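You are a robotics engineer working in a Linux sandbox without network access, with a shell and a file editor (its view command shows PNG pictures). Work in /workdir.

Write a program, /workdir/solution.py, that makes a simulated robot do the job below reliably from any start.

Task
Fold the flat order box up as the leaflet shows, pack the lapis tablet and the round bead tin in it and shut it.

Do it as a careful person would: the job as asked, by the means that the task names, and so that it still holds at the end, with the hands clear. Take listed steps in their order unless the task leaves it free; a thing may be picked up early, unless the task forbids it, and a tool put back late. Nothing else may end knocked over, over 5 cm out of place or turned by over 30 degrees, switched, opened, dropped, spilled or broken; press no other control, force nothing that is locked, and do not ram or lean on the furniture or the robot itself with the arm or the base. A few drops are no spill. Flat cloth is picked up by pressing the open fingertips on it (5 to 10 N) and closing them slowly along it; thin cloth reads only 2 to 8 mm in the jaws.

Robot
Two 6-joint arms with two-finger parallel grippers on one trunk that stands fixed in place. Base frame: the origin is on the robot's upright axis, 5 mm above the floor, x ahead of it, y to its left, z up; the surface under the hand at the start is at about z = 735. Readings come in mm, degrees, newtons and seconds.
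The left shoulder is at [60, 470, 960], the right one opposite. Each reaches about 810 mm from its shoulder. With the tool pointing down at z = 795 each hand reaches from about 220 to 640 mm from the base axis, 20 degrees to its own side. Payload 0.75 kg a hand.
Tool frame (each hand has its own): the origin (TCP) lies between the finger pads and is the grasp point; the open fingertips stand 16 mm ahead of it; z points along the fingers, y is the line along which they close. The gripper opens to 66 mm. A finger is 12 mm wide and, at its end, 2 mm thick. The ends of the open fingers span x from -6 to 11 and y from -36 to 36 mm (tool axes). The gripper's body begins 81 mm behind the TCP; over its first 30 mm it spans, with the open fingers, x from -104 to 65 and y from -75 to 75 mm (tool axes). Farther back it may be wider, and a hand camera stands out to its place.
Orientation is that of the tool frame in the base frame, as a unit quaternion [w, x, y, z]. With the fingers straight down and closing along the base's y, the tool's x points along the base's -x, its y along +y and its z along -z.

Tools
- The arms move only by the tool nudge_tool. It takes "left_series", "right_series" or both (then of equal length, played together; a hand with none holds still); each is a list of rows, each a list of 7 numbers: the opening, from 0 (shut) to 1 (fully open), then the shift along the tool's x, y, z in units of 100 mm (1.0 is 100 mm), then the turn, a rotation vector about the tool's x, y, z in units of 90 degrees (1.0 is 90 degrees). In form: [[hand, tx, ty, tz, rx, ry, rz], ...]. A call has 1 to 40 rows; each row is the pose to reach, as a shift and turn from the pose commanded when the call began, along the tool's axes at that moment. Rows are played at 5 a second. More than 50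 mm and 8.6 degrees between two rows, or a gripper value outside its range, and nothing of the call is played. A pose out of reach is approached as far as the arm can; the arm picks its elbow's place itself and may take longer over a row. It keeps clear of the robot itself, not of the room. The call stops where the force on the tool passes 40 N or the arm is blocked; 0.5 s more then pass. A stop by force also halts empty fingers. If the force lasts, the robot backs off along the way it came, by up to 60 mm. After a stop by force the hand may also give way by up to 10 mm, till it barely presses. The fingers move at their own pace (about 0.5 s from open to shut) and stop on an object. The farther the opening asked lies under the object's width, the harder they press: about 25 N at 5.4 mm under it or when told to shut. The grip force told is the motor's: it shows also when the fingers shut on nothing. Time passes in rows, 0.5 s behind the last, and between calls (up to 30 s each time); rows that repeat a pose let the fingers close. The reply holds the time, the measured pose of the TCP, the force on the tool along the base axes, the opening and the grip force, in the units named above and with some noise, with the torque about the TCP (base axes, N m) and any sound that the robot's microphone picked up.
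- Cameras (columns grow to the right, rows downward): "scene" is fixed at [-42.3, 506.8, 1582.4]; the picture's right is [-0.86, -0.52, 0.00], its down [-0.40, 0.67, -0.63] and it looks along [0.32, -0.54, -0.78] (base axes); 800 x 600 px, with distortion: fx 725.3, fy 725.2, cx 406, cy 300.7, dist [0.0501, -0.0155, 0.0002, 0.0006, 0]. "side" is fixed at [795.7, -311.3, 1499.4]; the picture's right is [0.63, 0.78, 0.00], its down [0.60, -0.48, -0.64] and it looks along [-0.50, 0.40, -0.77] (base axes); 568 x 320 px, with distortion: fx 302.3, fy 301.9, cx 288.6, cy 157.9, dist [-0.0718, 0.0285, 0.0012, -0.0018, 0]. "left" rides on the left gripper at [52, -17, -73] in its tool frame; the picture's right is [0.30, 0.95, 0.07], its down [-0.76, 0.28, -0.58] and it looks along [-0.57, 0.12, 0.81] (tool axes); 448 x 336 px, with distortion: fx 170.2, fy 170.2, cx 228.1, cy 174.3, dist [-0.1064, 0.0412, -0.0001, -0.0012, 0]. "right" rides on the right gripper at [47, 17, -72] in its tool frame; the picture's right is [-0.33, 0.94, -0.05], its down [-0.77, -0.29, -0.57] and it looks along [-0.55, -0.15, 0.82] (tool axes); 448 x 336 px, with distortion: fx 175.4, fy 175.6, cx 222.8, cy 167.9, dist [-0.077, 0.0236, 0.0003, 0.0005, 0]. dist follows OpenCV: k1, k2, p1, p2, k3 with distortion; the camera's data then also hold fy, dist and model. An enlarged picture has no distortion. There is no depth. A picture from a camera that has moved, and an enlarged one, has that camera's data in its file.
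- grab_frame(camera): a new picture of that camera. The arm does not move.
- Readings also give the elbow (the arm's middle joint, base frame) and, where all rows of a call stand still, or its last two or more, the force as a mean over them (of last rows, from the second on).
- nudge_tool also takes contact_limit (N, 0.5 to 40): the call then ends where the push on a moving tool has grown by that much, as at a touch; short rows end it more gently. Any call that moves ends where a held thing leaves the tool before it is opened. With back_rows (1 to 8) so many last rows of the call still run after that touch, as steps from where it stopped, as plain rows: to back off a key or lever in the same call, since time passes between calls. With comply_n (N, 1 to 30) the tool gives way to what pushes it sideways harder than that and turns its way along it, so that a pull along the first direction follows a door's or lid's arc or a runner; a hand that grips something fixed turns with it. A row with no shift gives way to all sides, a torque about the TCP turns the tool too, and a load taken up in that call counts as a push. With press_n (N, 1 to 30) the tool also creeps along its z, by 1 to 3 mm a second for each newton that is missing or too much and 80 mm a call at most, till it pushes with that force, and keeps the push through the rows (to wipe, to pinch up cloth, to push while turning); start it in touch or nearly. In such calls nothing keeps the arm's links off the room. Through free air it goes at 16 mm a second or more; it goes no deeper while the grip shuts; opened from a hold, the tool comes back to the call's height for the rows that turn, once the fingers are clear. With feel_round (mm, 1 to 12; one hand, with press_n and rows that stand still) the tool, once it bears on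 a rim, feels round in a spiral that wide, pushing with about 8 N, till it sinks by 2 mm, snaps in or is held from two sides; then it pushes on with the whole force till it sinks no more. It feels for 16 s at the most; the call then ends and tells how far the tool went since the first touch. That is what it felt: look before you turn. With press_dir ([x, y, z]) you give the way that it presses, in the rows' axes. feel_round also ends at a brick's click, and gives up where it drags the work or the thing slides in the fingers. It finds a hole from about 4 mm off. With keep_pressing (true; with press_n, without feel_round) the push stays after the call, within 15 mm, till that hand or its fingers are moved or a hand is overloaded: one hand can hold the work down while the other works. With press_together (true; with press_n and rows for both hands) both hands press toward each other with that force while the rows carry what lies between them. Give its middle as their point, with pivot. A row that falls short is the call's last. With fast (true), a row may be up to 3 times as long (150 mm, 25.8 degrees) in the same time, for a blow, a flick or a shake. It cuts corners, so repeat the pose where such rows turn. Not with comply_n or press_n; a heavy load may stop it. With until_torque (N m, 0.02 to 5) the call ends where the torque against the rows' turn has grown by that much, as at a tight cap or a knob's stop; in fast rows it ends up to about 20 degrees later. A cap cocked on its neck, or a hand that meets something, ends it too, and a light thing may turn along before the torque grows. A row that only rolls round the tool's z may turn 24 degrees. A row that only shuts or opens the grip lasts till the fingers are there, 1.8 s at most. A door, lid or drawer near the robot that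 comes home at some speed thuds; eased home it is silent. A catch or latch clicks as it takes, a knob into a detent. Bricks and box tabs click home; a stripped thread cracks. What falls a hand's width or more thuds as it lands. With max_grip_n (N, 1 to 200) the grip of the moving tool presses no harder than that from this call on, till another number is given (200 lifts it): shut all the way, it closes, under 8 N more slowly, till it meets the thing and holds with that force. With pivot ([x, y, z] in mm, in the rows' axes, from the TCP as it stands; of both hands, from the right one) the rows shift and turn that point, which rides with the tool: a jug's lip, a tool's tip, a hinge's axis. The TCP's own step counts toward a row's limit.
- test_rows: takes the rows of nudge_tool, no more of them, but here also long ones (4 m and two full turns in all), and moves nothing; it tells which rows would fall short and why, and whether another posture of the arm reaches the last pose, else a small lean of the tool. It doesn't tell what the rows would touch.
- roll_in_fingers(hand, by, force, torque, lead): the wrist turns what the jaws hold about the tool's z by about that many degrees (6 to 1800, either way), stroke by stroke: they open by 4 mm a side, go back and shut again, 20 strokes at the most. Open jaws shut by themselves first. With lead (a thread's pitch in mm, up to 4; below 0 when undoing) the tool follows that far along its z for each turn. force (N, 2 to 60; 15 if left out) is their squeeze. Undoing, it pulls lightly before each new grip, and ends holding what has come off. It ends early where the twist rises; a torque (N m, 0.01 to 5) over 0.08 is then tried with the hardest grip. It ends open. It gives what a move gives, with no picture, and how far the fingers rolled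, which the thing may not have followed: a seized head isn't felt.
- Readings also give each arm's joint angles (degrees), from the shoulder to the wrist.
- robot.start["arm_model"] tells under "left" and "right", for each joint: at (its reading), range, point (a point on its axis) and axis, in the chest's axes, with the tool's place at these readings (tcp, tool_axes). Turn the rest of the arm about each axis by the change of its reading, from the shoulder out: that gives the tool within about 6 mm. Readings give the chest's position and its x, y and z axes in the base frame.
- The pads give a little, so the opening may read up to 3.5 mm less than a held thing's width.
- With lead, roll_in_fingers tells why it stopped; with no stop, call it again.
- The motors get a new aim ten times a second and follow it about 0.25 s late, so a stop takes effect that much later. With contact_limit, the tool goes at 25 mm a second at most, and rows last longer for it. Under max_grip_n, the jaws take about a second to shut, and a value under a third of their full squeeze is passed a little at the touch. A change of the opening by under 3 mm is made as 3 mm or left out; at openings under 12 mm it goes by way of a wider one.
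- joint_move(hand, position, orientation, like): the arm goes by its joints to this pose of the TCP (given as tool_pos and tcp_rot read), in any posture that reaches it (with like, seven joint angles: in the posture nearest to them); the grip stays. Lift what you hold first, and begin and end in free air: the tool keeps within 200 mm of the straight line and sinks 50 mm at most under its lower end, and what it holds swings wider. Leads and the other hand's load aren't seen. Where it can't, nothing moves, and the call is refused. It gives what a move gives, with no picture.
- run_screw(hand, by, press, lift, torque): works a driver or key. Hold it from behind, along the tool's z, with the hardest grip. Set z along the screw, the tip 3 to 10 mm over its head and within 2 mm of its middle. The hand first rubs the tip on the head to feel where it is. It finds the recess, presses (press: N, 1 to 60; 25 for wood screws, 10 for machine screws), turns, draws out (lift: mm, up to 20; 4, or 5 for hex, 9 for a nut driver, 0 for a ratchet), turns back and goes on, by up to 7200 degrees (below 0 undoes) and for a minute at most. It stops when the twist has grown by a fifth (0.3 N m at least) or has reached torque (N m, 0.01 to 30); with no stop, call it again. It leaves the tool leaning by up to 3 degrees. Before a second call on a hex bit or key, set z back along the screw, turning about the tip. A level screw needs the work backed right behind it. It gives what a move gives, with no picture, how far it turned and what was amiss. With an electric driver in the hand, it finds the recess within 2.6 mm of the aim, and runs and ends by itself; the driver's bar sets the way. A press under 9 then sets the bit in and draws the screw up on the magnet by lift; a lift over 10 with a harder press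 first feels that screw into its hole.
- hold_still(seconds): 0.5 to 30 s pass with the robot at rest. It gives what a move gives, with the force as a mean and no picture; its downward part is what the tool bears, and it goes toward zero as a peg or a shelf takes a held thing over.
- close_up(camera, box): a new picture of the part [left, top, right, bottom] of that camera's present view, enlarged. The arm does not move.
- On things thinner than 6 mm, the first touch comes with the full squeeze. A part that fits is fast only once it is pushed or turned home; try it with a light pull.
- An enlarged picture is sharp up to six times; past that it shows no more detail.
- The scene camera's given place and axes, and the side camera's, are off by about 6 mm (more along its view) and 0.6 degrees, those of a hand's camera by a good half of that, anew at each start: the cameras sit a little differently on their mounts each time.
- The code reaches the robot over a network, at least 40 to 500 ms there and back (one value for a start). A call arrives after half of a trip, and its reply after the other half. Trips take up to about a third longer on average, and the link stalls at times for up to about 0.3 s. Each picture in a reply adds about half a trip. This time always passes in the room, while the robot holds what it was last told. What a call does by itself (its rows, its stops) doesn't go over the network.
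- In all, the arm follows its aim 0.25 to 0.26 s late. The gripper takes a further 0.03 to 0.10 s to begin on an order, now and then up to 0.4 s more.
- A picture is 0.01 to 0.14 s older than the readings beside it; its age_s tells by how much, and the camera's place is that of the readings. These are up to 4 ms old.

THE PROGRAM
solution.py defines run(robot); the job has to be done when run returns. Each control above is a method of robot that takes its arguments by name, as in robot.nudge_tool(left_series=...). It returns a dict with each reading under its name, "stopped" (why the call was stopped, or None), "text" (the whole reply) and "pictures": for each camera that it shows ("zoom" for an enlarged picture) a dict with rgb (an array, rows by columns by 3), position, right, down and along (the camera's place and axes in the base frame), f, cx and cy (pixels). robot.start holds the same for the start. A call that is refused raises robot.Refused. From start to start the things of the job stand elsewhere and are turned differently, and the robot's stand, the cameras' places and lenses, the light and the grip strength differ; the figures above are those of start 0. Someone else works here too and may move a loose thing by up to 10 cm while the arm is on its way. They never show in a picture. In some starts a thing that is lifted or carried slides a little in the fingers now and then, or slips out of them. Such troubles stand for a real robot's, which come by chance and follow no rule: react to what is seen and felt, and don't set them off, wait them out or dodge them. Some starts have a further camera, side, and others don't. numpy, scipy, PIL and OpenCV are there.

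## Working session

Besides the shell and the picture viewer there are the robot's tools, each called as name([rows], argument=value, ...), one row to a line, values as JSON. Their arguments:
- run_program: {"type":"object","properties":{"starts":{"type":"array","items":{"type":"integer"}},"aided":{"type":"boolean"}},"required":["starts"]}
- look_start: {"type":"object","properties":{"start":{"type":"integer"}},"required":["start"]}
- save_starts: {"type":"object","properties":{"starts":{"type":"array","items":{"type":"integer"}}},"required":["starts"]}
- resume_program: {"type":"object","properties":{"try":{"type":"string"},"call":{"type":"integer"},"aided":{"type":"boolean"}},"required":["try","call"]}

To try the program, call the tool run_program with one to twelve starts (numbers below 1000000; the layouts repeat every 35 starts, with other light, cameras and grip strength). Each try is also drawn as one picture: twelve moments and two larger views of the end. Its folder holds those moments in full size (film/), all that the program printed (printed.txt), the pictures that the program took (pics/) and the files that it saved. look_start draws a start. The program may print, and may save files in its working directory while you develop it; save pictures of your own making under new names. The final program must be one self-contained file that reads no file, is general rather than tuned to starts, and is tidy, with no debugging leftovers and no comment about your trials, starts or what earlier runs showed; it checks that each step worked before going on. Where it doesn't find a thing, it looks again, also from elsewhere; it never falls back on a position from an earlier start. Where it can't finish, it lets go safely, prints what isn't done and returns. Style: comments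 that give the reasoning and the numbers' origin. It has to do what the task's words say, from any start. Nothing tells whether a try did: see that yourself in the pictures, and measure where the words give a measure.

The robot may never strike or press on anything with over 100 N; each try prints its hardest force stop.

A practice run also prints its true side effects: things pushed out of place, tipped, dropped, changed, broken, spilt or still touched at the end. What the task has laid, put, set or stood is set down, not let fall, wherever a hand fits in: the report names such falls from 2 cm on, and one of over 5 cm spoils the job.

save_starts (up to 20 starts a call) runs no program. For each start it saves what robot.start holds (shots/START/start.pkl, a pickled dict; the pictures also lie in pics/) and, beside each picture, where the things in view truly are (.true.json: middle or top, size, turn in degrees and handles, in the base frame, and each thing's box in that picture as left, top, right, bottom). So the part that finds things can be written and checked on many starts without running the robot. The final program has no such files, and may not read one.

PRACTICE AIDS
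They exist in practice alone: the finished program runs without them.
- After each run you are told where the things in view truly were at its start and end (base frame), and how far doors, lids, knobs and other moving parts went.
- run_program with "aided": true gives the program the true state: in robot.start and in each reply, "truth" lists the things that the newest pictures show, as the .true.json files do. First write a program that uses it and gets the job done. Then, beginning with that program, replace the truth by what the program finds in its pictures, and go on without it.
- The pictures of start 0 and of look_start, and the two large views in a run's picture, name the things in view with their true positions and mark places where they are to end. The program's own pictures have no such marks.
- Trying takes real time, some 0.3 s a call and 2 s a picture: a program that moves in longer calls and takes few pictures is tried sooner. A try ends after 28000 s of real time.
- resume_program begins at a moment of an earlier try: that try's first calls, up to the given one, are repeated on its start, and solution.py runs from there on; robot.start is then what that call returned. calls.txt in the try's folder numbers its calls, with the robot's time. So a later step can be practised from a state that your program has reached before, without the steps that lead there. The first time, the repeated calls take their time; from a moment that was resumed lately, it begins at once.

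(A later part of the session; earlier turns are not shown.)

```bash
cd /workdir && cat src/70_job.py src/50_bench.py
```

```text
# ---------------------------------------------------------------- the job

ROOMY, ENOUGH = 11, 6       # mm to spare: asked of a new place, and of one where the box already is


def leaflet(bench):
    """The steps in the leaflet's order. Each crease is overbent so that it springs back to where
    it is needed: sides and flap to about square, the wings only half way. The back ears have to be
    past square, or the back wall jams under them; the front ones short of it, for the inner wall."""
    return [Fold(bench, "far side", None, -20, [(-15, -10)], 138, 9, 84),
            Fold(bench, "near side", Ear.home, -20, [(15, -10), (5, -10)], 138, 9, 84, -9),
            Ear(bench, -1, "back", 8, 1, 94), Ear(bench, 1, "back", 8, 1, 94),
            Ear(bench, -1, "front", 14, 0, 84), Ear(bench, 1, "front", 14, 0, 84),
            Front(bench), Back(bench),
            Fold(bench, "far wing", Back.home, -205, [(-30, -190), (-30, -175)], 100, 0, 52),
            Fold(bench, "near wing", Back.home, -205, [(30, -190), (30, -175)], 100, 0, 52, effort=1.2),
            Fold(bench, "flap", Back.home, 0, [(0, -150)], 143, 5, 86),
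            Pack(bench), Shut(bench)]


class Job:
    """Takes the box through the leaflet's steps, each at a place where the hands have room for it."""

    def __init__(self, bench):
        self.bench, self.todo, self.places = bench, leaflet(bench), {}

    def room_for(self, work, box, least):
        """Room to spare for a step with the box there, and the choices of ways; None if it is
        no more than `least`."""
        room = self.bench.room
        feet = apply(box.frame, [[x, y, 0] for x, y in [*product((-60, 60), (-60, 60)), *work.footing]])
        margin, choices = min(room.footing(feet).min(), room.from_leaflet(box.edges()).min()), []
        for scene in work.scenes(box) if margin > least else []:
            choices.append(self.bench.choose(box, scene, least))
            if not choices[-1]:
                return None
        return (min([margin] + [choice.margin for choice in choices]), choices) if choices else None

    def place_for(self, work, box):
        """The place nearest to its home where a step has room, and to which the box can be brought."""
        turn = heading(box.frame[:, 0])
        home = np.array(work.home or [*box.frame[:2, 3], turn])
        shifts = np.array(list(product(range(-135, 136, 15), range(-400, 401, 20), range(-30, 31, 10) if work.home else [0])))
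        clear = min(5, self.bench.room.from_leaflet(box.edges()).min() - 5)
        least, best = -6, None
        for x, y, turn in home + shifts[np.argsort(norm(shifts * [1, 1, 2.5], axis=1))[:700]]:
            there = box.put(pose([x, y, box.frame[2, 3]], rz(turn)))
            found = self.room_for(work, there, least)
            if found and self.bench.room.from_leaflet(box.swept(there.frame)).min() > clear:
                least, best = found[0] + 1, there
                if least > ROOMY:
                    break
        if not best:
            raise Trouble(f"there is no room on the table for the {work.name}")
        return best

    def plan(self):
        """Give each step its place. Tells how far each cell of the table is from all that is used."""
        box, used = self.bench.box, False
        for work in self.todo:
            before = box
            if not self.room_for(work, box, ROOMY if work.home else ENOUGH):
                box = self.place_for(work, box)
            self.places[work] = box.frame
            hands = np.vstack([body for choice in self.room_for(work, box, -6)[1] for body in choice.bodies])
            low = hands[hands[:, 2] - hands[:, 3] < box.frame[2, 3] + 22, :3]
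            used = used | TABLE.hull(before.swept(box.frame)) | TABLE.hull(np.vstack([box.edges(), low]))
            box = box.folded(work.result)
        return TABLE.distance(used)

    def clear_away(self, name, spare):
        """If an item lies where the box will be worked on, put it aside."""
        bench, room = self.bench, self.bench.room
        item = bench.items[name] or bench.seek(name)
        radius = norm(item.size[:2] / 2 - item.size[3]) + item.size[3]
        if lookup(spare, TABLE.index(item.frame[:3, 3])) > radius + 25:
            return
        merit = np.min([spare, room.to_edge + 25, room.to_leaflet - 20, bench.from_items(TABLE.xy, name)], 0)
        merit = np.minimum(merit, radius + 35) - norm(TABLE.xy - [400, 320], axis=-1) / 25
        for xy in TABLE.xy[::2, ::2].reshape(-1, 2)[np.argsort(-merit[::2, ::2], axis=None)]:
            if norm(xy - bench.left.shoulder[:2]) < 600:
                places = [pose([*xy, room.table], rz(turn)) for turn in (0, 30, -30, 60, -60, 90, -90)]
                if bench.grasp(item._replace(frame=places[4]), places)[0] > ROOMY:
                    return bench.carry(name, places)
        raise Trouble(f"there is no room to put the {name} aside")

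    def bring(self, work):
        """Move the box, if the step has no room where it is."""
        bench = self.bench
        first = bench.box.frame
        for _ in range(6):
            if self.room_for(work, bench.box, ENOUGH) or norm(between(bench.box.frame, self.places[work])) < 6:
                break
            (bench.shift if work.home else bench.slide)(self.places[work])
        if not work.home and norm(between(first, bench.box.frame)) > 60:
            bench.calibration.lies.append(bench.box.frame)
            if bench.calibrate():
                bench.adopt_calibration()

    def let_go(self):
        """Open any pinch and stand back: first the hand with more room above it, a pinning one last."""
        def turn(arm):
            return arm.push.any(), -bench.arms.margin(arm, [Step(raised(arm.goal, up), arm.grip) for up in (20, 40, 60)])

        bench = self.bench
        for arm in bench.arms.both:
            if 0 < arm.width < 20 and arm.grip < arm.width - 1:
                bench.grip(arm, 30)
        bench.park(*sorted(bench.arms.both, key=turn))
        bench.expect({"floor": 0})

    def finish(self, work):
        """Do a step until it is seen to be done. Before each new try, stand back and look again."""
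        for again in range(5):
            try:
                if again:
                    self.let_go()
                    if work.check(*self.bench.arms.both):
                        return
                self.bring(work)
                work.do()
                if work.check(work.arm):
                    return self.let_go()
                print(f"{work.name}: not in place yet")
            except Trouble as trouble:
                print(f"{work.name}: {trouble}")
        raise Trouble(f"the {work.name} does not come right")

    def do(self):
        self.bench.survey()
        spare = self.plan()
        for name in reversed(ITEMS):
            self.clear_away(name, spare)
        self.bench.park(self.bench.left)
        while self.todo:
            self.finish(self.todo[0])
            self.todo.pop(0)


def run(robot):
    job = Job(Bench(robot))
    try:
        job.do()
    except Exception as trouble:        # whatever it is, the hands must not be left bearing on anything
        print(f"Stopped: {trouble}. Not done: {', '.join(work.name for work in job.todo)}.")
        with suppress(Trouble):
            job.let_go()
    else:
        print("The box is folded, packed and shut.")
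# ---------------------------------------------------------------- the bench

# Work is told in the box's frame. A way to do a hand's part of it is a dict of named strokes, each
# a list of steps; the hand comes down from above to the one named hover. A scene gives the ways that
# each of the hands working at one time has to choose from.
Choice = namedtuple("Choice", "margin ways bodies")
CARRY_HEIGHT = WALL + 18


def at(point, axes, grip, finger=0, push=(0, 0, 0)):
    """A step for the middle between the fingertips, or for the finger on that side of it."""
    return Step(pose(point, axes) @ pose([0, -finger * grip / 2, 0]), grip, np.array(push, float))


def above(step, by):
    return Step(raised(step.pose, by), step.grip)


def placed(frame, step):
    return Step(frame @ step.pose, step.grip, frame[:3, :3] @ step.push)


def pins(arm, spots, brace=0):
    """Ways to pin the card to the table with the shut fingers, side by side: one fingertip alone
    would pierce it. The soft joints pass on 0.6 of a push, so this gives about 20 N."""
    return [dict(hover=[at([x, y, 32], axes, 0)], press=[at([x, y, 4], axes, 0), at([x, y, 4], axes, 0, 0, (brace, 0, -33))])
            for x, y in spots for roll, turn, lean in product((0, 180), (0, 15, -15, 30), (36, 45, 26))
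            for axes in [slanted(arm, lean, 0, turn * arm.side) @ rz(roll)]]


def side_pinch(arm, box, k, y, lean):
    a = box.angles[SIDES[k] + " side"]
    return at([k * (SIDE_X + 24 * cos(a)), y, CARD / 2 + 24 * sin(a)], slanted(arm, lean), 30)


class Bench:
    """The robot at its table, with what it knows of the things on it."""

    def __init__(self, robot):
        self.room = Room()
        self.arms = Mover(robot, self.room)
        self.left, self.right = self.arms.both
        self.eyes = Eyes(robot, self.room, self.arms.both)
        self.calibration = Calibration([self.eyes.cameras[arm.name] for arm in self.arms.both])
        self.box = Box(pose([400, 0, self.room.table]))
        self.items = {}

    def know(self, box):
        self.box, self.arms.card = box, box.card()

    # ------------------------------------------------------------ moving about the box

    def choose(self, box, scene, least=-6):
        """The ways with the most room for this scene, the first among equals; None if none has
        more than `least`. A raised lid is no obstacle: it is what the hands work on."""
        card, rated = box.folded({"back wall": 0, "lid": 0}).card(), []
        for arm, ways in scene.items():
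            rated.append([])
            for way in ways:
                margin, bodies = AMPLE, []
                for step in sum(way.values(), [above(step, 80 - step.pose[2, 3]) for step in way.get("hover", [])]):
                    spare, body = self.room.margin(arm, placed(box.frame, step), card)
                    margin = min(margin, spare)
                    bodies.append(body)
                    if margin <= least:
                        break
                else:
                    rated[-1].append((margin, way, np.vstack(bodies)))
            if not rated[-1]:
                return None
        best = None
        for pair in product(*[sorted(options, key=lambda option: -option[0]) for options in rated]):
            margins, ways, bodies = zip(*pair)
            if min(margins) > least:
                margin = min(*margins, hands_margin(*bodies) if len(pair) > 1 else AMPLE)
                if margin > least:
                    least, best = margin, Choice(margin, ways, bodies)
        return best

    def ways(self, scene):
        choice = self.choose(self.box, scene)
        if not choice:
            raise Trouble("the hands have no room")
        return choice.ways

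    def headroom(self):
        return max(self.arms.card[:, 2].max(initial=0) - self.room.table, 20) + 22

    def together(self, strokes, speed=60, rest=0):
        paths = {arm: [placed(self.box.frame, step) for step in stroke] for arm, stroke in strokes.items()}
        if not self.arms.move(paths, speed, False, rest):
            raise Trouble("a hand was stopped")

    def go(self, arm, stroke, speed=60, rest=0):
        self.together({arm: stroke}, speed, rest)

    def grip(self, arm, opening):
        """Open or shut the jaws. A push is taken off first, or the hand would jump."""
        self.arms.move({arm: [arm.goal] * (4 * arm.push.any()) + [Step(arm.goal, opening)]}, free=False, rest=3)

    def approach(self, arm, step):
        """Bring a hand above a step, see that the box is still where it was, and come down."""
        self.arms.cross(arm, placed(self.box.frame, step), self.headroom())
        aimed = self.box.frame @ step.pose
        self.look(arm)
        if norm(between(aimed, self.box.frame @ step.pose)[:3]) > 15:
            raise Trouble("the box has moved")
        if not self.arms.move({arm: placed(self.box.frame, step)}, 140):
            raise Trouble(f"the {arm.name} hand met something")
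        self.arms.settle(arm)

    def pin(self, arm, way):
        self.approach(arm, *way["hover"])
        self.go(arm, way["press"], 45)

    def park(self, *arms):
        for arm in arms:
            self.arms.cross(arm, at([320, arm.side * 340, self.room.table + 160], slanted(arm, 15), OPEN), self.headroom())
            if not arm.in_step:
                self.arms.swing(arm, raised(arm.goal, 10))

    # ------------------------------------------------------------ looking

    def look(self, *arms, shapes=()):
        """Follow the box in new pictures, with a choice of shapes if that is in doubt. If it is
        not near where it was, search the table."""
        views = self.eyes.close_ups(padded(np.vstack([self.box.folded(shape).edges() for shape in [{}, *shapes]]), 30), arms)
        box = recognise(views, self.box, shapes)
        if misfit(views, box) > .02:
            views, turns = [self.eyes.whole(name) for name in self.eyes.cameras], heading(box.frame[:, 0]) + np.arange(-50, 51, 5)
            found = sorted((find_box(view, self.box, turns) for view in views), key=lambda found: -found[0])
            boxes = [recognise(views, guess, shapes) for _, guess in found[:3]] + [box]
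            box = boxes[likeness(views, boxes, TABLE).argmax()]
            if misfit(views, box) > .06:
                raise Trouble("the box is not to be seen")
        self.know(box)

    def measure(self, shapes, *arms):
        """See, enlarged, which of these shapes the box has; gives its angles."""
        views = self.eyes.close_ups(padded(self.box.moving(shapes), 20), arms)
        self.know(fit_shape(views, self.box, shapes))
        return [self.box.angles[name] for name in shapes[0]]

    def overlook(self):
        """Bring the left hand's camera steeply over the box, higher than its lid can stand."""
        self.arms.cross(self.left, at(self.box.frame[:3, 3] + [-60, 120, 225], slanted(self.left, -5), OPEN), self.headroom())

    def expect(self, angles):
        self.know(self.box.folded(angles))

    def lookouts(self, arm):
        """Steps from which a hand's camera has the table in view, in postures that differ much."""
        return [at([x, arm.side * y, self.room.table + z], slanted(arm, lean, tilt, arm.side * turn), OPEN)
                for x, y, z, lean, tilt, turn in ((380, 330, 242, 10, 0, 0), (330, 200, 262, 0, 15, 60), (330, 350, 162, 30, -15, 20))]

    def survey(self):
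        """Find the blank, the arms' errors, the table and the leaflet."""
        for arm in self.arms.both:
            self.arms.lift(arm, 200)
            self.arms.swing(arm, raised(arm.goal, 10))
        for _ in range(3):
            views = []
            for arm in sorted(self.arms.both, key=lambda arm: arm.side * arm.tip[1, 3]):
                for step in self.lookouts(arm):
                    self.arms.cross(arm, step, 100)
                    views.append(self.eyes.whole(arm.name))
                any(map(self.calibration.sight_fingers, views[-3:]))
            fixed = [self.eyes.whole(name) for name in self.eyes.fixed]
            self.calibration.lies.append(self.find_blank(views + fixed).frame)
            for camera in self.calibration.cameras:
                camera.balance(views, Box(self.calibration.lies[-1]))
            for view in views:
                self.calibration.sight_blank(view)
            self.chart(views + fixed)
            if self.calibrate():
                return self.chart(views + fixed)
        raise Trouble("the flat box is not to be found")

    def find_blank(self, views):
        """Of the likeliest places in all views, the one where most of its outline fits."""
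        def fitting(found):
            _, blank, view = found
            count, _ = fit_camera(view, lambda reach: box_outline(view, blank, reach))
            view.pose = view.camera.true_pose(view)
            return count

        found = [(*find_box(view, self.box, range(first, first + 180, 5)), view) for view in views for first in (-90, 90)]
        return max(sorted(found, key=lambda found: -found[0])[:6], key=fitting)[1]

    def adopt_calibration(self):
        self.know(Box(self.calibration.lies[-1]))
        self.room.table = self.box.frame[2, 3]
        for view in self.eyes.close_ups(padded(self.box.edges(), 40), ()):
            view.camera.balance([view], self.box)
            count, _ = fit_camera(view, lambda reach: box_outline(view, self.box, reach), (40, 20, 8, 4, 2), (8, 1))
            if count > 70:
                view.camera.mount = view.pose @ inv(view.told) @ view.camera.told

    def chart(self, views):
        self.adopt_calibration()
        for view in views:
            view.pose = view.camera.true_pose(view)
        self.room.chart(views, self.box)
        for name in ITEMS:
            self.spot(name, views)

    def calibrate(self):
        """Sight the blank from near by, in postures like those of the work."""
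        x, y, z = self.box.frame[:3, 3]
        for arm in self.arms.both:
            near = np.array([np.clip(x, 340, 420), arm.side * max(arm.side * y, -40), z])
            for ahead, out, up, lean, tilt in ((-80, 110, 60, 10, 0), (-60, 100, 100, 25, 30), (0, 30, 80, 40, 0),
                                               (90, 110, 60, 25, 0), (60, 100, 90, 20, -35)):
                step = max((at(near + [ahead + shift, arm.side * out, up], slanted(arm, lean, tilt), OPEN)
                            for shift in (0, -40, 40, -80)), key=lambda step: self.arms.margin(arm, [step]))
                if self.arms.margin(arm, [step]) > 10:
                    self.arms.cross(arm, step, 50)
                    self.calibration.sight_blank(self.eyes.whole(arm.name))
            self.park(arm)
        return self.calibration.agrees()

    def from_items(self, points, but):
        """How far these points are from any item but this one."""
        return np.min([np.full(points.shape[:-1], 999)] + [
            beyond(item.size, (points[..., :2] - item.frame[:2, 3]) @ item.frame[:2, :2])
            for item in self.items.values() if item and item.name != but], 0)

    def spot(self, name, views, area=Grid((150, -450), (750, 550), 2.5), needed=.85):
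        """Look for an item on the table, away from the other one."""
        to_edge, to_leaflet = (lookup(chart, TABLE.index(area.xy)) for chart in (self.room.to_edge, self.room.to_leaflet))
        allowed = (to_edge > -5) & (to_leaflet > 10) & (self.from_items(area.xy, name) > 15)
        self.items[name] = find_item(views, name, area, self.box, to_edge < 12, np.where(allowed, needed, 2))
        return self.items[name]

    def spot_near(self, name, place, arm=None):
        """Look closely. Just where the item is expected, half the evidence will do."""
        area = Grid(place - 80, place + 80, 1.5)
        return self.spot(name, self.eyes.close_ups(padded(place, 90), [arm or self.left]), area,
                         np.where(norm(area.xy - place[:2], axis=-1) < 12, .45, .9))

    def seek(self, name):
        """Look for an item all over the table, from one place after the other."""
        views = []
        for step in self.lookouts(self.left):
            self.arms.cross(self.left, step, self.headroom())
            views += [self.eyes.whole(camera) for camera in self.eyes.cameras]
            if self.spot(name, views):
                return self.items[name]
        raise Trouble(f"the {name} is not to be found")

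    # ------------------------------------------------------------ carrying

    def grasp(self, item, places):
        """The left hand's best way to take an item across its width and set it down at one of these
        places: the room to spare, the item's frame, the hand's pose in that frame, and the place."""
        def spare(T):
            return self.arms.margin(self.left, [Step(raised(T, up), OPEN) for up in (0, 70)])

        ways = []
        for lean in (0, 12, -12, 25, -25):      # more would catch on the box's walls
            hand = pose(Z * (3 + 5 * sin(abs(lean))), ry(lean) @ aim(-Z, Y))
            place = max(places, key=lambda place: spare(place @ hand))
            for frame in alike(item):
                beside = self.from_items(apply(frame, [OPEN / 2 * Y, -OPEN / 2 * Y]), item.name).min()
                ways.append((min(spare(frame @ hand), spare(place @ hand), beside), frame, hand, place))
        return max(ways, key=lambda way: way[0])

    def carry(self, name, places):
        """Take an item to one of these places, and see that it lies there."""
        arm, arms = self.left, self.arms
        for _ in range(8):
            item = self.items[name] or self.seek(name)
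            spare, planned, hand, place = self.grasp(item, places)
            if spare < 2:
                self.draw_near(item)
                continue
            arms.cross(arm, Step(planned @ hand, OPEN), CARRY_HEIGHT)
            item = self.spot_near(name, planned[:3, 3])
            if not item:
                continue
            frame = min(alike(item), key=lambda frame: norm(between(planned, frame)))
            if norm(between(planned, frame)) > 12:
                continue
            self.items[name] = None
            if self.deliver(Step(frame @ hand, OPEN), Step(place @ hand, item.size[1] - 14), item.size[1]):
                item = self.spot_near(name, place[:3, 3])
                if item and norm((item.frame - place)[:2, 3]) < 15:
                    return
        raise Trouble(f"the {name} keeps getting away")

    def deliver(self, take, put, width):
        """Grip at one step and let go at the other; says whether the hand kept hold on the way."""
        arm, arms = self.left, self.arms
        arms.move({arm: above(take, 24)}, 140)
        arms.settle(arm)
        arms.move({arm: take}, 40, False)
        self.grip(arm, put.grip)
        arms.lift(arm, 15)
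        try:
            if arm.width > width - 9:
                arms.cross(arm, put, CARRY_HEIGHT)
        except Trouble:
            put = take._replace(grip=put.grip)
        held = arm.width > width - 9
        if held:
            arms.move({arm: [above(put, arm.goal[2, 3] - put.pose[2, 3]), above(put, 10)]}, 140)
            arms.move({arm: put._replace(push=-3 * Z)}, 30, False, 1)
            self.grip(arm, min(OPEN, arm.width + 14))
        arms.lift(arm, 80)
        return held

    def drag(self, arm, step, shift):
        """Press on something at this step and take it along: the pads hold better than the mat."""
        self.arms.move({arm: [step] * 6 + [placed(pose(shift), step)]}, 40, False, press_n=5,
                       press_dir=(-step.pose[2, :3]).tolist())
        arm.in_step = False
        self.park(arm)

    def draw_near(self, item):
        """Drag an item that lies too far out toward the left shoulder."""
        place, ways = item.frame[:3, 3], []
        shift = 90 * rz(heading(self.left.shoulder - place)) @ X
        for lean, arm, roll in product((15, 25, 35, 45), self.arms.both, (1, -1)):
            across = np.cross(Z, arm.shoulder - place)
            ways.append((arm, at(place + (item.size[2] + 3) * Z, about(across, lean) @ aim(-Z, roll * across), 18)))
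        arm, step = max(ways, key=lambda way: self.arms.margin(way[0], [way[1], above(way[1], 40), placed(pose(shift), way[1])]))
        self.arms.cross(arm, step, self.headroom())
        item = self.spot_near(item.name, place, arm)
        if item and norm(item.frame[:3, 3] - place) < 8:
            self.drag(arm, step, shift)
            self.spot_near(item.name, place + shift * .7)
        else:
            self.park(arm)

    def slide(self, frame):
        """Wipe the flat blank part of the way to a new place, under two fingertips."""
        wanted = (frame - self.box.frame)[:3, 3]
        wanted *= min(1, 115 / norm(wanted))
        shift = 1.1 * wanted + 9 * unit(wanted)     # the pads slip by a tenth, and the soft arm trails
        # Pressed on the line through its middle, it does not turn. A hand that pushes away from
        # its shoulder wedges itself against the table, so pulling counts for more.
        spots = [np.clip([0, -50, 4] + ahead * unit(shift) @ self.box.frame[:3, :3], (-25, -200, 4), (25, 150, 4))
                 for ahead in (0, 50, 110, 200)]
        ways = [(arm, placed(self.box.frame, at(spot, slanted(arm, lean), 60)))
                for spot in spots for lean in (15, 30) for arm in self.arms.both]
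        arm, step = max(ways, key=lambda way: self.arms.margin(way[0], [way[1], placed(pose(shift), way[1])])
                        - 10 * max(0, unit(shift) @ unit(self.box.frame[:3, 3] - way[0].shoulder)))
        self.approach(arm, above(placed(inv(self.box.frame), step), 5))
        self.know(self.box.put(pose(wanted) @ self.box.frame))
        self.drag(arm, step, shift)
        self.look(arm)

    def shift(self, frame):
        """Carry the box by a raised side, to a new place or as far that way as a hand reaches."""
        pinches = [(arm, side_pinch(arm, self.box, k, y, lean)) for y in (0, -30, 30) for lean in (15, 30, 5)
                   for k in SIDES if self.box.angles[SIDES[k] + " side"] > 55 for arm in self.arms.both]
        for part in (1, .7, .4):
            goal = self.box.frame @ small(between(self.box.frame, frame) * part)
            ends = [(T, self.box.put(T).card()) for T in (self.box.frame, goal)]
            margins = [min(self.room.margin(arm, placed(T, above(pinch, up)), card)[0] for T, card in ends for up in (0, 50))
                       for arm, pinch in pinches]
            if max(margins) > 4:
                break
        arm, pinch = pinches[np.argmax(margins)]
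        self.approach(arm, pinch)
        self.grip(arm, 0)
        self.know(self.box.put(goal))
        self.go(arm, [pinch._replace(grip=0)], 80)
        self.grip(arm, pinch.grip)
        self.park(arm)
        self.look(arm)
```

```bash
cd /workdir && cat src/20_arm.py src/40_room.py src/30_box.py
```

```text
# ---------------------------------------------------------------- the arms

TIP = pose([4, 0, 16])      # every pose in this program is that of the fingertips, not the TCP
OPEN = 66.0
ROW_UNITS = np.repeat([100., 90.], 3)
# Link lengths, from the joint points in arm_model: the upper arm is cranked 60 by 300.
UPPER, CRANK = np.hypot(60, 300), np.degrees(np.arctan2(60, 300))
FOREARM, HAND = 300.0, 200.0
TOOL_AT_ZERO = np.array([[0, 0, 1.], [0, 1, 0], [-1, 0, 0]])
# A joint rests off its command by SAG degrees per N m of weight, give or take the PLAY that
# friction holds it in (measured as reading minus command; the rest is learnt while moving).
SAG = np.array([.26, .175, .11, .55, .43, 1.6])
PLAY = np.array([.21, .6, .48, .2, .27, .25])
PLAY_PER_NM = np.array([0, .07, 0, 0, 0, 0])

# A point of a path: the fingertips' pose, the opening (None keeps it) and a force to bear on with.
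Step = namedtuple("Step", "pose grip push", defaults=(None, np.zeros(3)))


class Arm:
    """One arm's kinematics, with the errors between command, reading and true pose."""

    def __init__(self, name, start):
        model = start["arm_model"][name]
        self.name = name
        self.side = 1 if name == "left" else -1
        self.shoulder = np.add(model["point"][1], [0, 0, start["chest position"][2]])
        self.limits = np.delete(model["range"], 2, 0)
        self.offset = np.zeros(6)       # true joint angle minus reading
        self.flex = np.zeros(6)         # more of that, per N m of weight
        self.way = np.zeros(6)          # which way each joint last turned, -1 to 1
        self.learnt = np.zeros((2, 6))  # what SAG and PLAY miss, turning down and turning up
        self.update(start)
        self.sent = self.q
        self.goal = self.tip
        self.grip = self.width
        self.push = np.zeros(3)
        self.free = True
        self.in_step = False            # whether `sent` is known, or only guessed from the reading

    def update(self, reply):
        w, *xyz = reply[self.name + "_tcp_rot"]
        axes = Rotation.from_quat([*xyz, w]).as_matrix()
        self.read = pose(reply[self.name + "_tool_pos"], axes) @ TIP
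        # The pose is steadier than the angles told; these only pick the wrist's posture.
        told = np.delete(reply[self.name + "_joint angles"], 2)
        told[[0, 3, 5]] *= -self.side
        self.q = self.solve(self.read, told)
        self.width = reply[self.name + "_grip_width"]
        self.force = np.array(reply[self.name + "_wrist_force"])

    def chain(self, q):
        """Fingertip pose, elbow, wrist and the six joint axes."""
        waist = rz(q[0])
        elbow = self.shoulder + waist @ ry(q[1] + CRANK) @ Z * UPPER
        fore = waist @ ry(q[1] + q[2] - 90) @ rx(q[3])
        wrist = elbow + fore[:, 0] * FOREARM
        hand = fore @ ry(q[4]) @ rx(q[5])
        axes = np.array([Z, waist[:, 1], waist[:, 1], fore[:, 0], fore[:, 1], hand[:, 0]])
        return pose(wrist + hand[:, 0] * HAND, hand @ TOOL_AT_ZERO) @ TIP, elbow, wrist, axes

    def forward(self, q):
        return self.chain(q)[0]

    def tcp(self, q):
        return self.forward(q) @ inv(TIP)

    def solve(self, T, like=None):
        """Joint angles for a pose; out of reach, those of the stretched arm."""
        w = apply(T, -TIP[:3, 3] - HAND * Z) - self.shoulder
        d = np.clip(norm(w), 50, UPPER + FOREARM - .01)
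        q0 = heading(w)
        q1 = heading([w[2], norm(w[:2])]) - CRANK - np.degrees(
            np.arccos((UPPER ** 2 + d * d - FOREARM ** 2) / (2 * UPPER * d)))
        q2 = CRANK + np.degrees(np.arccos((d * d - UPPER ** 2 - FOREARM ** 2) / (2 * UPPER * FOREARM)))
        W = (rz(q0) @ ry(q1 + q2 - 90)).T @ T[:3, :3] @ TOOL_AT_ZERO.T
        q = np.array([q0, q1, q2, heading([-W[2, 0], W[1, 0]]),
                      np.degrees(np.arccos(np.clip(W[0, 0], -1, 1))), heading([W[0, 2], W[0, 1]])])
        flipped = wrap(q * [1, 1, 1, 1, -1, 1] + [0, 0, 0, 180, 0, 180])
        if like is not None and abs(flipped - like).sum() < abs(q - like).sum():
            return flipped
        return q

    def slack(self, q):
        """Degrees left to the nearest joint limit, or to an elbow too straight to steer."""
        return min((q - self.limits[:, 0]).min(), (self.limits[:, 1] - q).min(), q[2] - CRANK - 10)

    def body(self, q, opening):
        """Balls (x, y, z, radius) that cover the fingers, the rest of the hand and the forearm."""
        T, elbow, wrist, _ = self.chain(q)
        hand = hand_balls(round(opening))
        forearm = np.linspace([*wrist, 36], [*elbow, 42], 7)
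        return np.vstack([np.column_stack([apply(T, hand[:, :3]), hand[:, 3]]), forearm])

    def weight(self, q):
        """Torque of the links' weight on each joint, N m (rough masses: only its shape matters)."""
        T, elbow, wrist, axes = self.chain(q)
        places = np.array([self.shoulder, self.shoulder, elbow, wrist, wrist, wrist])
        torque = np.zeros(6)
        for kg, centre, borne_by in ((.8, .3 * self.shoulder + .7 * elbow, 2), (.75, (elbow + wrist) / 2, 3),
                                     (.9, apply(T, [-16, 0, -136]), 6)):
            lever = (centre - places) / 1000
            torque[:borne_by] += (9.81 * kg * (lever[:, 0] * axes[:, 1] - lever[:, 1] * axes[:, 0]))[:borne_by]
        return torque

    def torque(self, q, force):
        """Joint torques, N m, that make the fingertips bear on with this force."""
        T, elbow, wrist, axes = self.chain(q)
        places = np.array([self.shoulder, self.shoulder, elbow, wrist, wrist, wrist])
        return (np.cross(T[:3, 3] - places, force) * axes).sum(1) / 1000

    def true_pose(self, q):
        return self.forward(q + self.offset + self.flex * self.weight(q))

    @property
    def tip(self):
        return self.true_pose(self.q)

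    def reading_for(self, T, like=None):
        q = self.solve(T, like)
        return q - self.offset - self.flex * self.weight(q)

    def lag(self, q, way):
        """Reading minus command for joints that came to rest turning that way."""
        load = self.weight(q)
        learnt = (self.learnt[0] * (1 - way) + self.learnt[1] * (1 + way)) / 2
        return SAG * load - way * (PLAY + PLAY_PER_NM * abs(load)) + learnt

    def learn(self, rate):
        miss = np.clip(self.q - self.sent - self.lag(self.q, self.way), -.6, .6)
        self.learnt[0] += rate * miss * (self.way < -.9)
        self.learnt[1] += rate * miss * (self.way > .9)
        self.learnt = np.clip(self.learnt, -1.5, 1.5)


class Arms:
    """Moves both arms through true fingertip poses, ahead of their sag and friction."""

    def __init__(self, robot):
        self.robot = robot
        self.left, self.right = self.both = Arm("left", robot.start), Arm("right", robot.start)
        self.clicks = 0

    def other(self, arm):
        return self.left if arm is self.right else self.right

    def call(self, tool, **arguments):
        try:
            reply = getattr(self.robot, tool)(**arguments)
        except self.robot.Refused as refusal:
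            for arm in self.both:
                arm.goal = arm.tip
            raise Trouble(f"a move was refused: {refusal}") from refusal
        for arm in self.both:
            arm.update(reply)
        self.clicks += reply["text"].count("click")
        return reply

    def swing(self, arm, T):
        """Go by the joints, through free air. This also tells us the command anew."""
        q = arm.reading_for(T)
        way = np.sign(q - arm.q)
        sent = q - arm.lag(q, way)
        tcp = arm.tcp(sent)
        like = np.insert(sent, 2, 0)
        like[[0, 4, 6]] *= -arm.side
        self.call("joint_move", hand=arm.name, position=tcp[:3, 3].tolist(), like=like.tolist(),
                  orientation=np.roll(Rotation.from_matrix(tcp[:3, :3]).as_quat(), 1).tolist())
        arm.way, arm.sent, arm.goal, arm.in_step = way, sent, T, True

    def move(self, paths, speed=120, free=True, rest=0, **options):
        """Follow {arm: [Step or pose, ...]} at `speed` mm/s; lists of equal length go in step.
        `free` says that the hands end in the air, so the joints' lag can be learnt from them."""
        legs = {arm: [p if isinstance(p, Step) else Step(p) for p in (path if isinstance(path, list) else [path])]
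                for arm, path in paths.items()}
        rows = {arm: [] for arm in legs}
        state = {arm: (Step(arm.goal, arm.grip, arm.push), arm.way,
                       arm.q if arm.free else arm.reading_for(arm.goal, arm.q)) for arm in legs}
        for k in range(max(map(len, legs.values()))):
            ends = {arm: leg[min(k, len(leg) - 1)] for arm, leg in legs.items()}
            spans = {arm: between(state[arm][0].pose, ends[arm].pose) for arm in legs}
            # Five rows a second. A degree of turn counts as 4 mm, what it moves the wrist by,
            # and a newton as 1 mm, what the arm gives under it.
            length = max(max(norm(s[:3]), 4 * norm(s[3:]), norm(ends[arm].push - state[arm][0].push))
                         for arm, s in spans.items())
            count = int(length * 5 / speed + .9) or 1
            for arm, end in ends.items():
                begin, way, q = state[arm]
                end = end._replace(grip=begin.grip) if end.grip is None else end
                for t in np.arange(1, count + 1) / count:
                    before, q = q, arm.reading_for(begin.pose @ small(spans[arm] * t), q)
                    if arm.slack(q) < 2:
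                        raise Trouble(f"the {arm.name} arm cannot reach {q.round()}")
                    way = np.clip(way + (q - before) / .04, -1, 1)
                    push = begin.push + (end.push - begin.push) * t
                    extra = SAG * arm.torque(q, push) if push.any() else 0
                    if end.push.any():
                        way = way * np.minimum(1, abs(q - before) / .02)   # at rest, friction needs no help
                    rows[arm].append((q - arm.lag(q, way) + extra, begin.grip + (end.grip - begin.grip) * t))
                state[arm] = end, way, q
        for arm in legs:
            rows[arm] += rows[arm][-1:] * rest
            (arm.goal, arm.grip, arm.push), arm.way, _ = state[arm]
            arm.free = free
        done = self.play(rows, options)
        if done and free:
            for arm in legs:
                arm.learn(.5)
        return done

    def play(self, rows, options):
        """Send joint-space rows as nudges, halving any that pass 50 mm or 8.6 degrees."""
        todo = [{arm: (arm.tcp(q), grip) for arm, (q, grip) in zip(rows, row)} for row in zip(*rows.values())]
        while todo:
            first = last = {arm: (arm.tcp(arm.sent), arm.grip) for arm in self.both}
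            series = []
            while todo and len(series) < 40:
                steps = {arm: between(last[arm][0], T) for arm, (T, _) in todo[0].items()}
                if any(norm(s[:3]) > 49 or norm(s[3:]) > 8.3 for s in steps.values()):
                    todo.insert(0, {arm: (last[arm][0] @ small(s / 2), todo[0][arm][1]) for arm, s in steps.items()})
                    continue
                last = todo.pop(0)
                series.append({arm: [min(grip / OPEN, 1), *(between(first[arm][0], T) / ROW_UNITS).tolist()]
                               for arm, (T, grip) in last.items()})
                if any(norm(row[4:]) > 1.3 for row in series[-1].values()):
                    break       # a rotation vector wraps round at half a turn
            reply = self.call("nudge_tool", **options,
                              **{arm.name + "_series": [row[arm] for row in series] for arm in last})
            for arm, (T, _) in last.items():
                arm.sent = arm.solve(T @ TIP, arm.q)
            if reply["stopped"] or "short by" in reply["text"]:
                for arm in self.both:
                    arm.sent, arm.in_step = arm.q - arm.lag(arm.q, 0 * arm.way), False
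                let_go = re.search(r"row (\d+).*left the tool", reply["text"])
                if not let_go:
                    for arm in self.both:
                        arm.goal, arm.push = arm.tip, np.zeros(3)
                    return False
                # Card that gives way in the jaws stops a call like a lost load, and slackens both
                # hands. Go on: whoever carries something checks the grip afterwards.
                left = [{arm: (first[arm][0] @ small(row[1:] * ROW_UNITS), row[0] * OPEN) for arm, row in both.items()}
                        for both in series[int(let_go[1]) - 1:]]
                todo = [{**first, **row} for row in left + todo]
        return True

    def settle(self, arm, within=1.0):
        """Repeat the goal until the fingertips read that near to it."""
        for _ in range(4):
            if norm(between(arm.tip, arm.goal)[:3]) < within:
                break
            self.move({arm: arm.goal})


# ---------------------------------------------------------------- keeping clear

DECK_FRONT, DECK_TOP = 173, 842     # the robot's own deck, between its shoulders
LEAFLET_HEIGHT, LEAFLET_LEAN = 280, .4      # its board is 265 high and leans back by 0.5 of that
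AMPLE = 20                          # mm of room to spare, beyond which more is no better


def hands_margin(one, other):
    """The hands' places are known well against each other and the card, and the balls stand out
    over them by 2 mm or more, so there each mm counts four times."""
    return 4 * ((cdist(one[:, :3], other[:, :3]) - one[:, None, 3] - other[:, 3]).min() + 2)


class Room:
    """The table, and what the arms have to keep clear of."""

    def __init__(self):
        self.table = 738.0      # about; the cameras find it to a mm
        self.to_edge = self.to_leaflet = np.full(TABLE.xy.shape[:2], 999.)

    def chart(self, views, blank):
        """The mat's outline is the table's. What hides much of it from all views is the leaflet."""
        def parts(mask):
            return cv2.connectedComponents(cv2.morphologyEx(np.uint8(mask), cv2.MORPH_OPEN, np.ones((3, 3))))[1]

        seen, _, votes = np.sum([view.shows(TABLE.at(self.table)) for view in views], 0)
        mat = votes > seen / 6
        free = parts(mat | (TABLE.distance(TABLE.paint(blank.faces())) < 8))
        free = free == lookup(free, TABLE.index(blank.frame[:3, 3]))
        table = TABLE.hull(TABLE.xy[free & mat])
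        x, y = np.moveaxis(TABLE.xy, -1, 0)
        hidden = ~free & ((TABLE.distance(table) < -20) | (x > 400) & (y < 100))
        wide = parts(TABLE.distance(hidden) < -28)      # wider than an item
        leaflet = np.isin(wide, wide[(wide > 0) & (x > 560) & (abs(y - blank.frame[1, 3]) < 250)])
        self.to_edge, self.to_leaflet = -TABLE.distance(table), TABLE.distance(hidden & (TABLE.distance(leaflet) < 42))

    def footing(self, points):
        """How far these points are from the table's edge; its wooden border is over 20 mm wide."""
        return lookup(self.to_edge, TABLE.index(points)) + 20

    def from_leaflet(self, points):
        height = points[..., 2] - self.table
        beside = lookup(self.to_leaflet, TABLE.index(points - LEAFLET_LEAN * height[..., None] * X))
        return np.maximum(beside, height - LEAFLET_HEIGHT) - 3

    def margin(self, arm, step, card):
        """Room to spare for an arm at this step, in mm, and its body there. A degree to a joint's
        limit, or to the straight wrist that cannot be steered, counts as 2 mm."""
        q = arm.solve(step.pose)
        body = arm.body(q, step.grip)
        x, _, z, radius = body.T
        deck = np.hypot(np.maximum(x - DECK_FRONT, 0), np.maximum(z - DECK_TOP, 0))
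        deck += np.minimum(np.maximum(x - DECK_FRONT, z - DECK_TOP), 0)
        q = q - arm.offset
        # The fingers may touch the table and the card.
        return min(AMPLE, 2 * (arm.slack(q) - 5), 2 * (q[4] - 10), (deck - radius).min(),
                   (self.from_leaflet(body[:, :3]) - radius).min(), 2 * (z - radius - self.table)[8:].min(),
                   4 * ((cdist(body[8:, :3], card) - radius[8:, None]).min(initial=AMPLE) + 3)), body


def slanted(arm, lean, tilt=0.0, turn=0.0):
    """A hand that leans back toward its own side, tilts its top along x, and closes along x."""
    return rz(turn) @ ry(tilt) @ aim([0, -arm.side * sin(lean), -cos(lean)], arm.side * X)


class Mover(Arms):
    """Takes the hands from one piece of work to the next."""

    def __init__(self, robot, room):
        super().__init__(robot)
        self.room = room
        self.card = np.zeros((0, 3))    # points all over the box

    def margin(self, arm, steps):
        """Room to spare along a path, with the other hand where it is."""
        other = self.other(arm)
        beside = other.body(other.solve(other.tip), other.width)
        return min(min(spare, hands_margin(body, beside) / 2)
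                   for spare, body in (self.room.margin(arm, step, self.card) for step in steps))

    def over(self, arm, T, height):
        lowest = (arm.body(arm.solve(T), OPEN) @ [0, 0, 1, -1]).min()
        return raised(T, max(0, self.room.table + height - lowest))

    def lift(self, arm, height):
        """Let go of any push and rise until all of the hand is that high over the table."""
        T = self.over(arm, arm.goal, height)
        if T[2, 3] > arm.goal[2, 3] + 3 or arm.push.any():
            self.move({arm: [arm.goal, T]}, 160)

    def cross(self, arm, step, height):
        """Rise, and cross by the joints, clear of the other arm, to the place above `step`."""
        self.lift(arm, height)
        first, last = arm.solve(arm.goal), arm.solve(self.over(arm, step.pose, height))

        def by_way_of(*stops):
            return [Step(arm.forward(q), step.grip) for a, b in zip(stops, stops[1:])
                    for q in np.linspace(a, b, int(abs(b - a).max() / 7) + 2)[1:]]

        def aside(q, back, out, up):
            return arm.solve(pose([-back, arm.side * out, up]) @ arm.forward(q))

        def spare(steps):
            dip = max(self.over(arm, s.pose, height)[2, 3] - s.pose[2, 3] for s in steps)
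            return min(self.margin(arm, steps), AMPLE + 10 - 2 * dip)

        route = by_way_of(first, last)
        if spare(route) < AMPLE:
            route = max([route] + [by_way_of(first, aside(first, *by), aside(last, *by), last) for by in (
                (0, 40, 20), (0, 90, 40), (0, 150, 60), (0, 0, 80), (50, 0, 40), (50, 80, 60))], key=spare)
        if spare(route) < -6:
            raise Trouble(f"the {arm.name} hand has no way through")
        if not self.move({arm: route}, 200):
            raise Trouble(f"the {arm.name} hand met something on its way")


# ---------------------------------------------------------------- the box

# The blank as it lies flat, in mm from the middle of its floor, measured in pictures of it:
# y runs to the front wall, x to the far side, z up from the table.
CARD = 3.0
SIDE_X, EAR_Y, FRONT_Y, BACK_Y, WING_X = 81.5, 73.3, 76.5, -76.7, 77.0      # creases
WALL = 48.0
LID_Y, FLAP_Y = BACK_Y - WALL, -267.9
FRONT_END, BACK_END = 177.5, -307.0
EAR_IN, EAR_OUT = 84.5, 127.3
SIDES = {-1: "near", 1: "far"}

# `out` points from the crease at `hinge` out over the panel.
Panel = namedtuple("Panel", "parent hinge out outline")


def mirrored(*half):
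    return np.array(half + tuple((-x, y) for x, y in half[::-1]), np.float32)


def make_panels():
    panels = {
        "floor": Panel(None, BACK_Y * Y, Y, mirrored((SIDE_X, BACK_Y), (SIDE_X, FRONT_Y))),
        "front wall": Panel("floor", FRONT_Y * Y, Y, mirrored((82.6, FRONT_Y), (82.6, 124.6))),
        "wall top": Panel("front wall", 124.6 * Y, Y, mirrored((78.3, 124.6), (78.3, 131.4))),
        "inner wall": Panel("wall top", 131.4 * Y, Y, mirrored(
            (78.3, 131.4), (75.5, FRONT_END), (62, FRONT_END), (60, 180.5), (29, 180.5), (27, FRONT_END))),
        "back wall": Panel("floor", BACK_Y * Y, -Y, mirrored((81.3, LID_Y), (81.3, BACK_Y))),
        "lid": Panel("back wall", LID_Y * Y, -Y, mirrored((77.3, FLAP_Y), (77.3, LID_Y))),
        "flap": Panel("lid", FLAP_Y * Y, -Y, mirrored((60.5, BACK_END), (72, FLAP_Y)))}
    for k, name in SIDES.items():
        def shape(*corners):
            return (np.array(corners) * [k, 1])[::k].astype(np.float32)

        panels[name + " side"] = Panel("floor", k * SIDE_X * X, k * X, shape(
            (SIDE_X, -EAR_Y), (129.3, -EAR_Y), (129.3, EAR_Y), (SIDE_X, EAR_Y)))
        panels[name + " front ear"] = Panel(name + " side", EAR_Y * Y, Y, shape(
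            (EAR_IN, EAR_Y), (EAR_OUT, EAR_Y), (EAR_OUT, 113.6), (117.3, 133), (EAR_IN, 133)))
        panels[name + " back ear"] = Panel(name + " side", -EAR_Y * Y, -Y, shape(
            (EAR_IN, -127.6), (117.5, -127.6), (EAR_OUT, -108), (EAR_OUT, -EAR_Y), (EAR_IN, -EAR_Y)))
        panels[name + " wing"] = Panel("lid", k * WING_X * X, k * X, shape(
            (WING_X, -260), (117, -245), (117, -174), (109, -158), (101, -146), (93, -137), (85, -132),
            (WING_X, -131)))
    return panels


PANELS = make_panels()


def rim(outline, step=4):
    """Points along an anticlockwise outline, clear of its corners, and its outward normals there."""
    points, normals = [], []
    for a, b in zip(outline, np.roll(outline, -1, 0)):
        length, along = norm(b - a), unit(b - a)
        for t in np.linspace(2.5, length - 2.5, int((length - 3) / step)):
            points.append([*a + along * t, CARD / 2])
            normals.append([along[1], -along[0], 0])
    return np.array(points), np.array(normals)


RIMS = {name: rim(panel.outline) for name, panel in PANELS.items()}


def slab(name):
    """The corners of a panel's two faces."""
    outline = PANELS[name].outline
    return [np.column_stack([outline, np.full(len(outline), z)]) for z in (0, CARD)]


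def creased(name, angle):
    """How a fold of `angle` degrees moves a panel against its parent."""
    panel = PANELS[name]
    hinge = panel.hinge + CARD / 2 * Z
    turn = rx(angle * panel.out[1]) if panel.out[1] else ry(-angle * panel.out[0])
    return pose(hinge - turn @ hinge, turn)


class Box:
    """Where the box stands and how far each crease is folded. The floor's angle is how far the
    tray is tipped up about its back crease."""

    def __init__(self, frame, angles=None):
        self.frame = frame
        self.angles = dict(angles or dict.fromkeys(PANELS, 0.0))

    def folded(self, changes):
        return Box(self.frame, {**self.angles, **changes})

    def put(self, frame):
        return Box(frame, self.angles)

    def places(self):
        """For each panel, the pose that takes its flat coordinates into the base frame."""
        places = {None: self.frame}
        for name, panel in PANELS.items():
            places[name] = places[panel.parent] @ creased(name, self.angles[name])
        del places[None]
        return places

    def faces(self):
        return [apply(T, face) for name, T in self.places().items() for face in slab(name)]

    def edges(self):
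        return np.vstack([apply(T, RIMS[name][0][::3]) for name, T in self.places().items()])

    def middles(self):
        """Points on the panels, half way in from their edges."""
        return np.vstack([apply(T, (RIMS[name][0][::3] + RIMS[name][0].mean(0)) / 2) for name, T in self.places().items()])

    def card(self):
        return np.vstack([self.edges(), self.middles()[::2]])

    def swept(self, frame):
        """Its edges all along the way to another place."""
        way = between(self.frame, frame)
        return np.vstack([self.put(self.frame @ small(way * part)).edges() for part in np.linspace(0, 1, 6)])

    def moving(self, shapes):
        """The corners that differ among these shapes, in all their places."""
        corners = np.array([np.vstack(self.folded(shape).faces()) for shape in shapes])
        return corners[:, np.ptp(corners, axis=0).max(1) > 1].reshape(-1, 3)


def any_of(choices):
    """The shapes, each a {crease: angle}, that can be chosen from {crease: angles}."""
    return [dict(zip(choices, angles)) for angles in product(*choices.values())]
```

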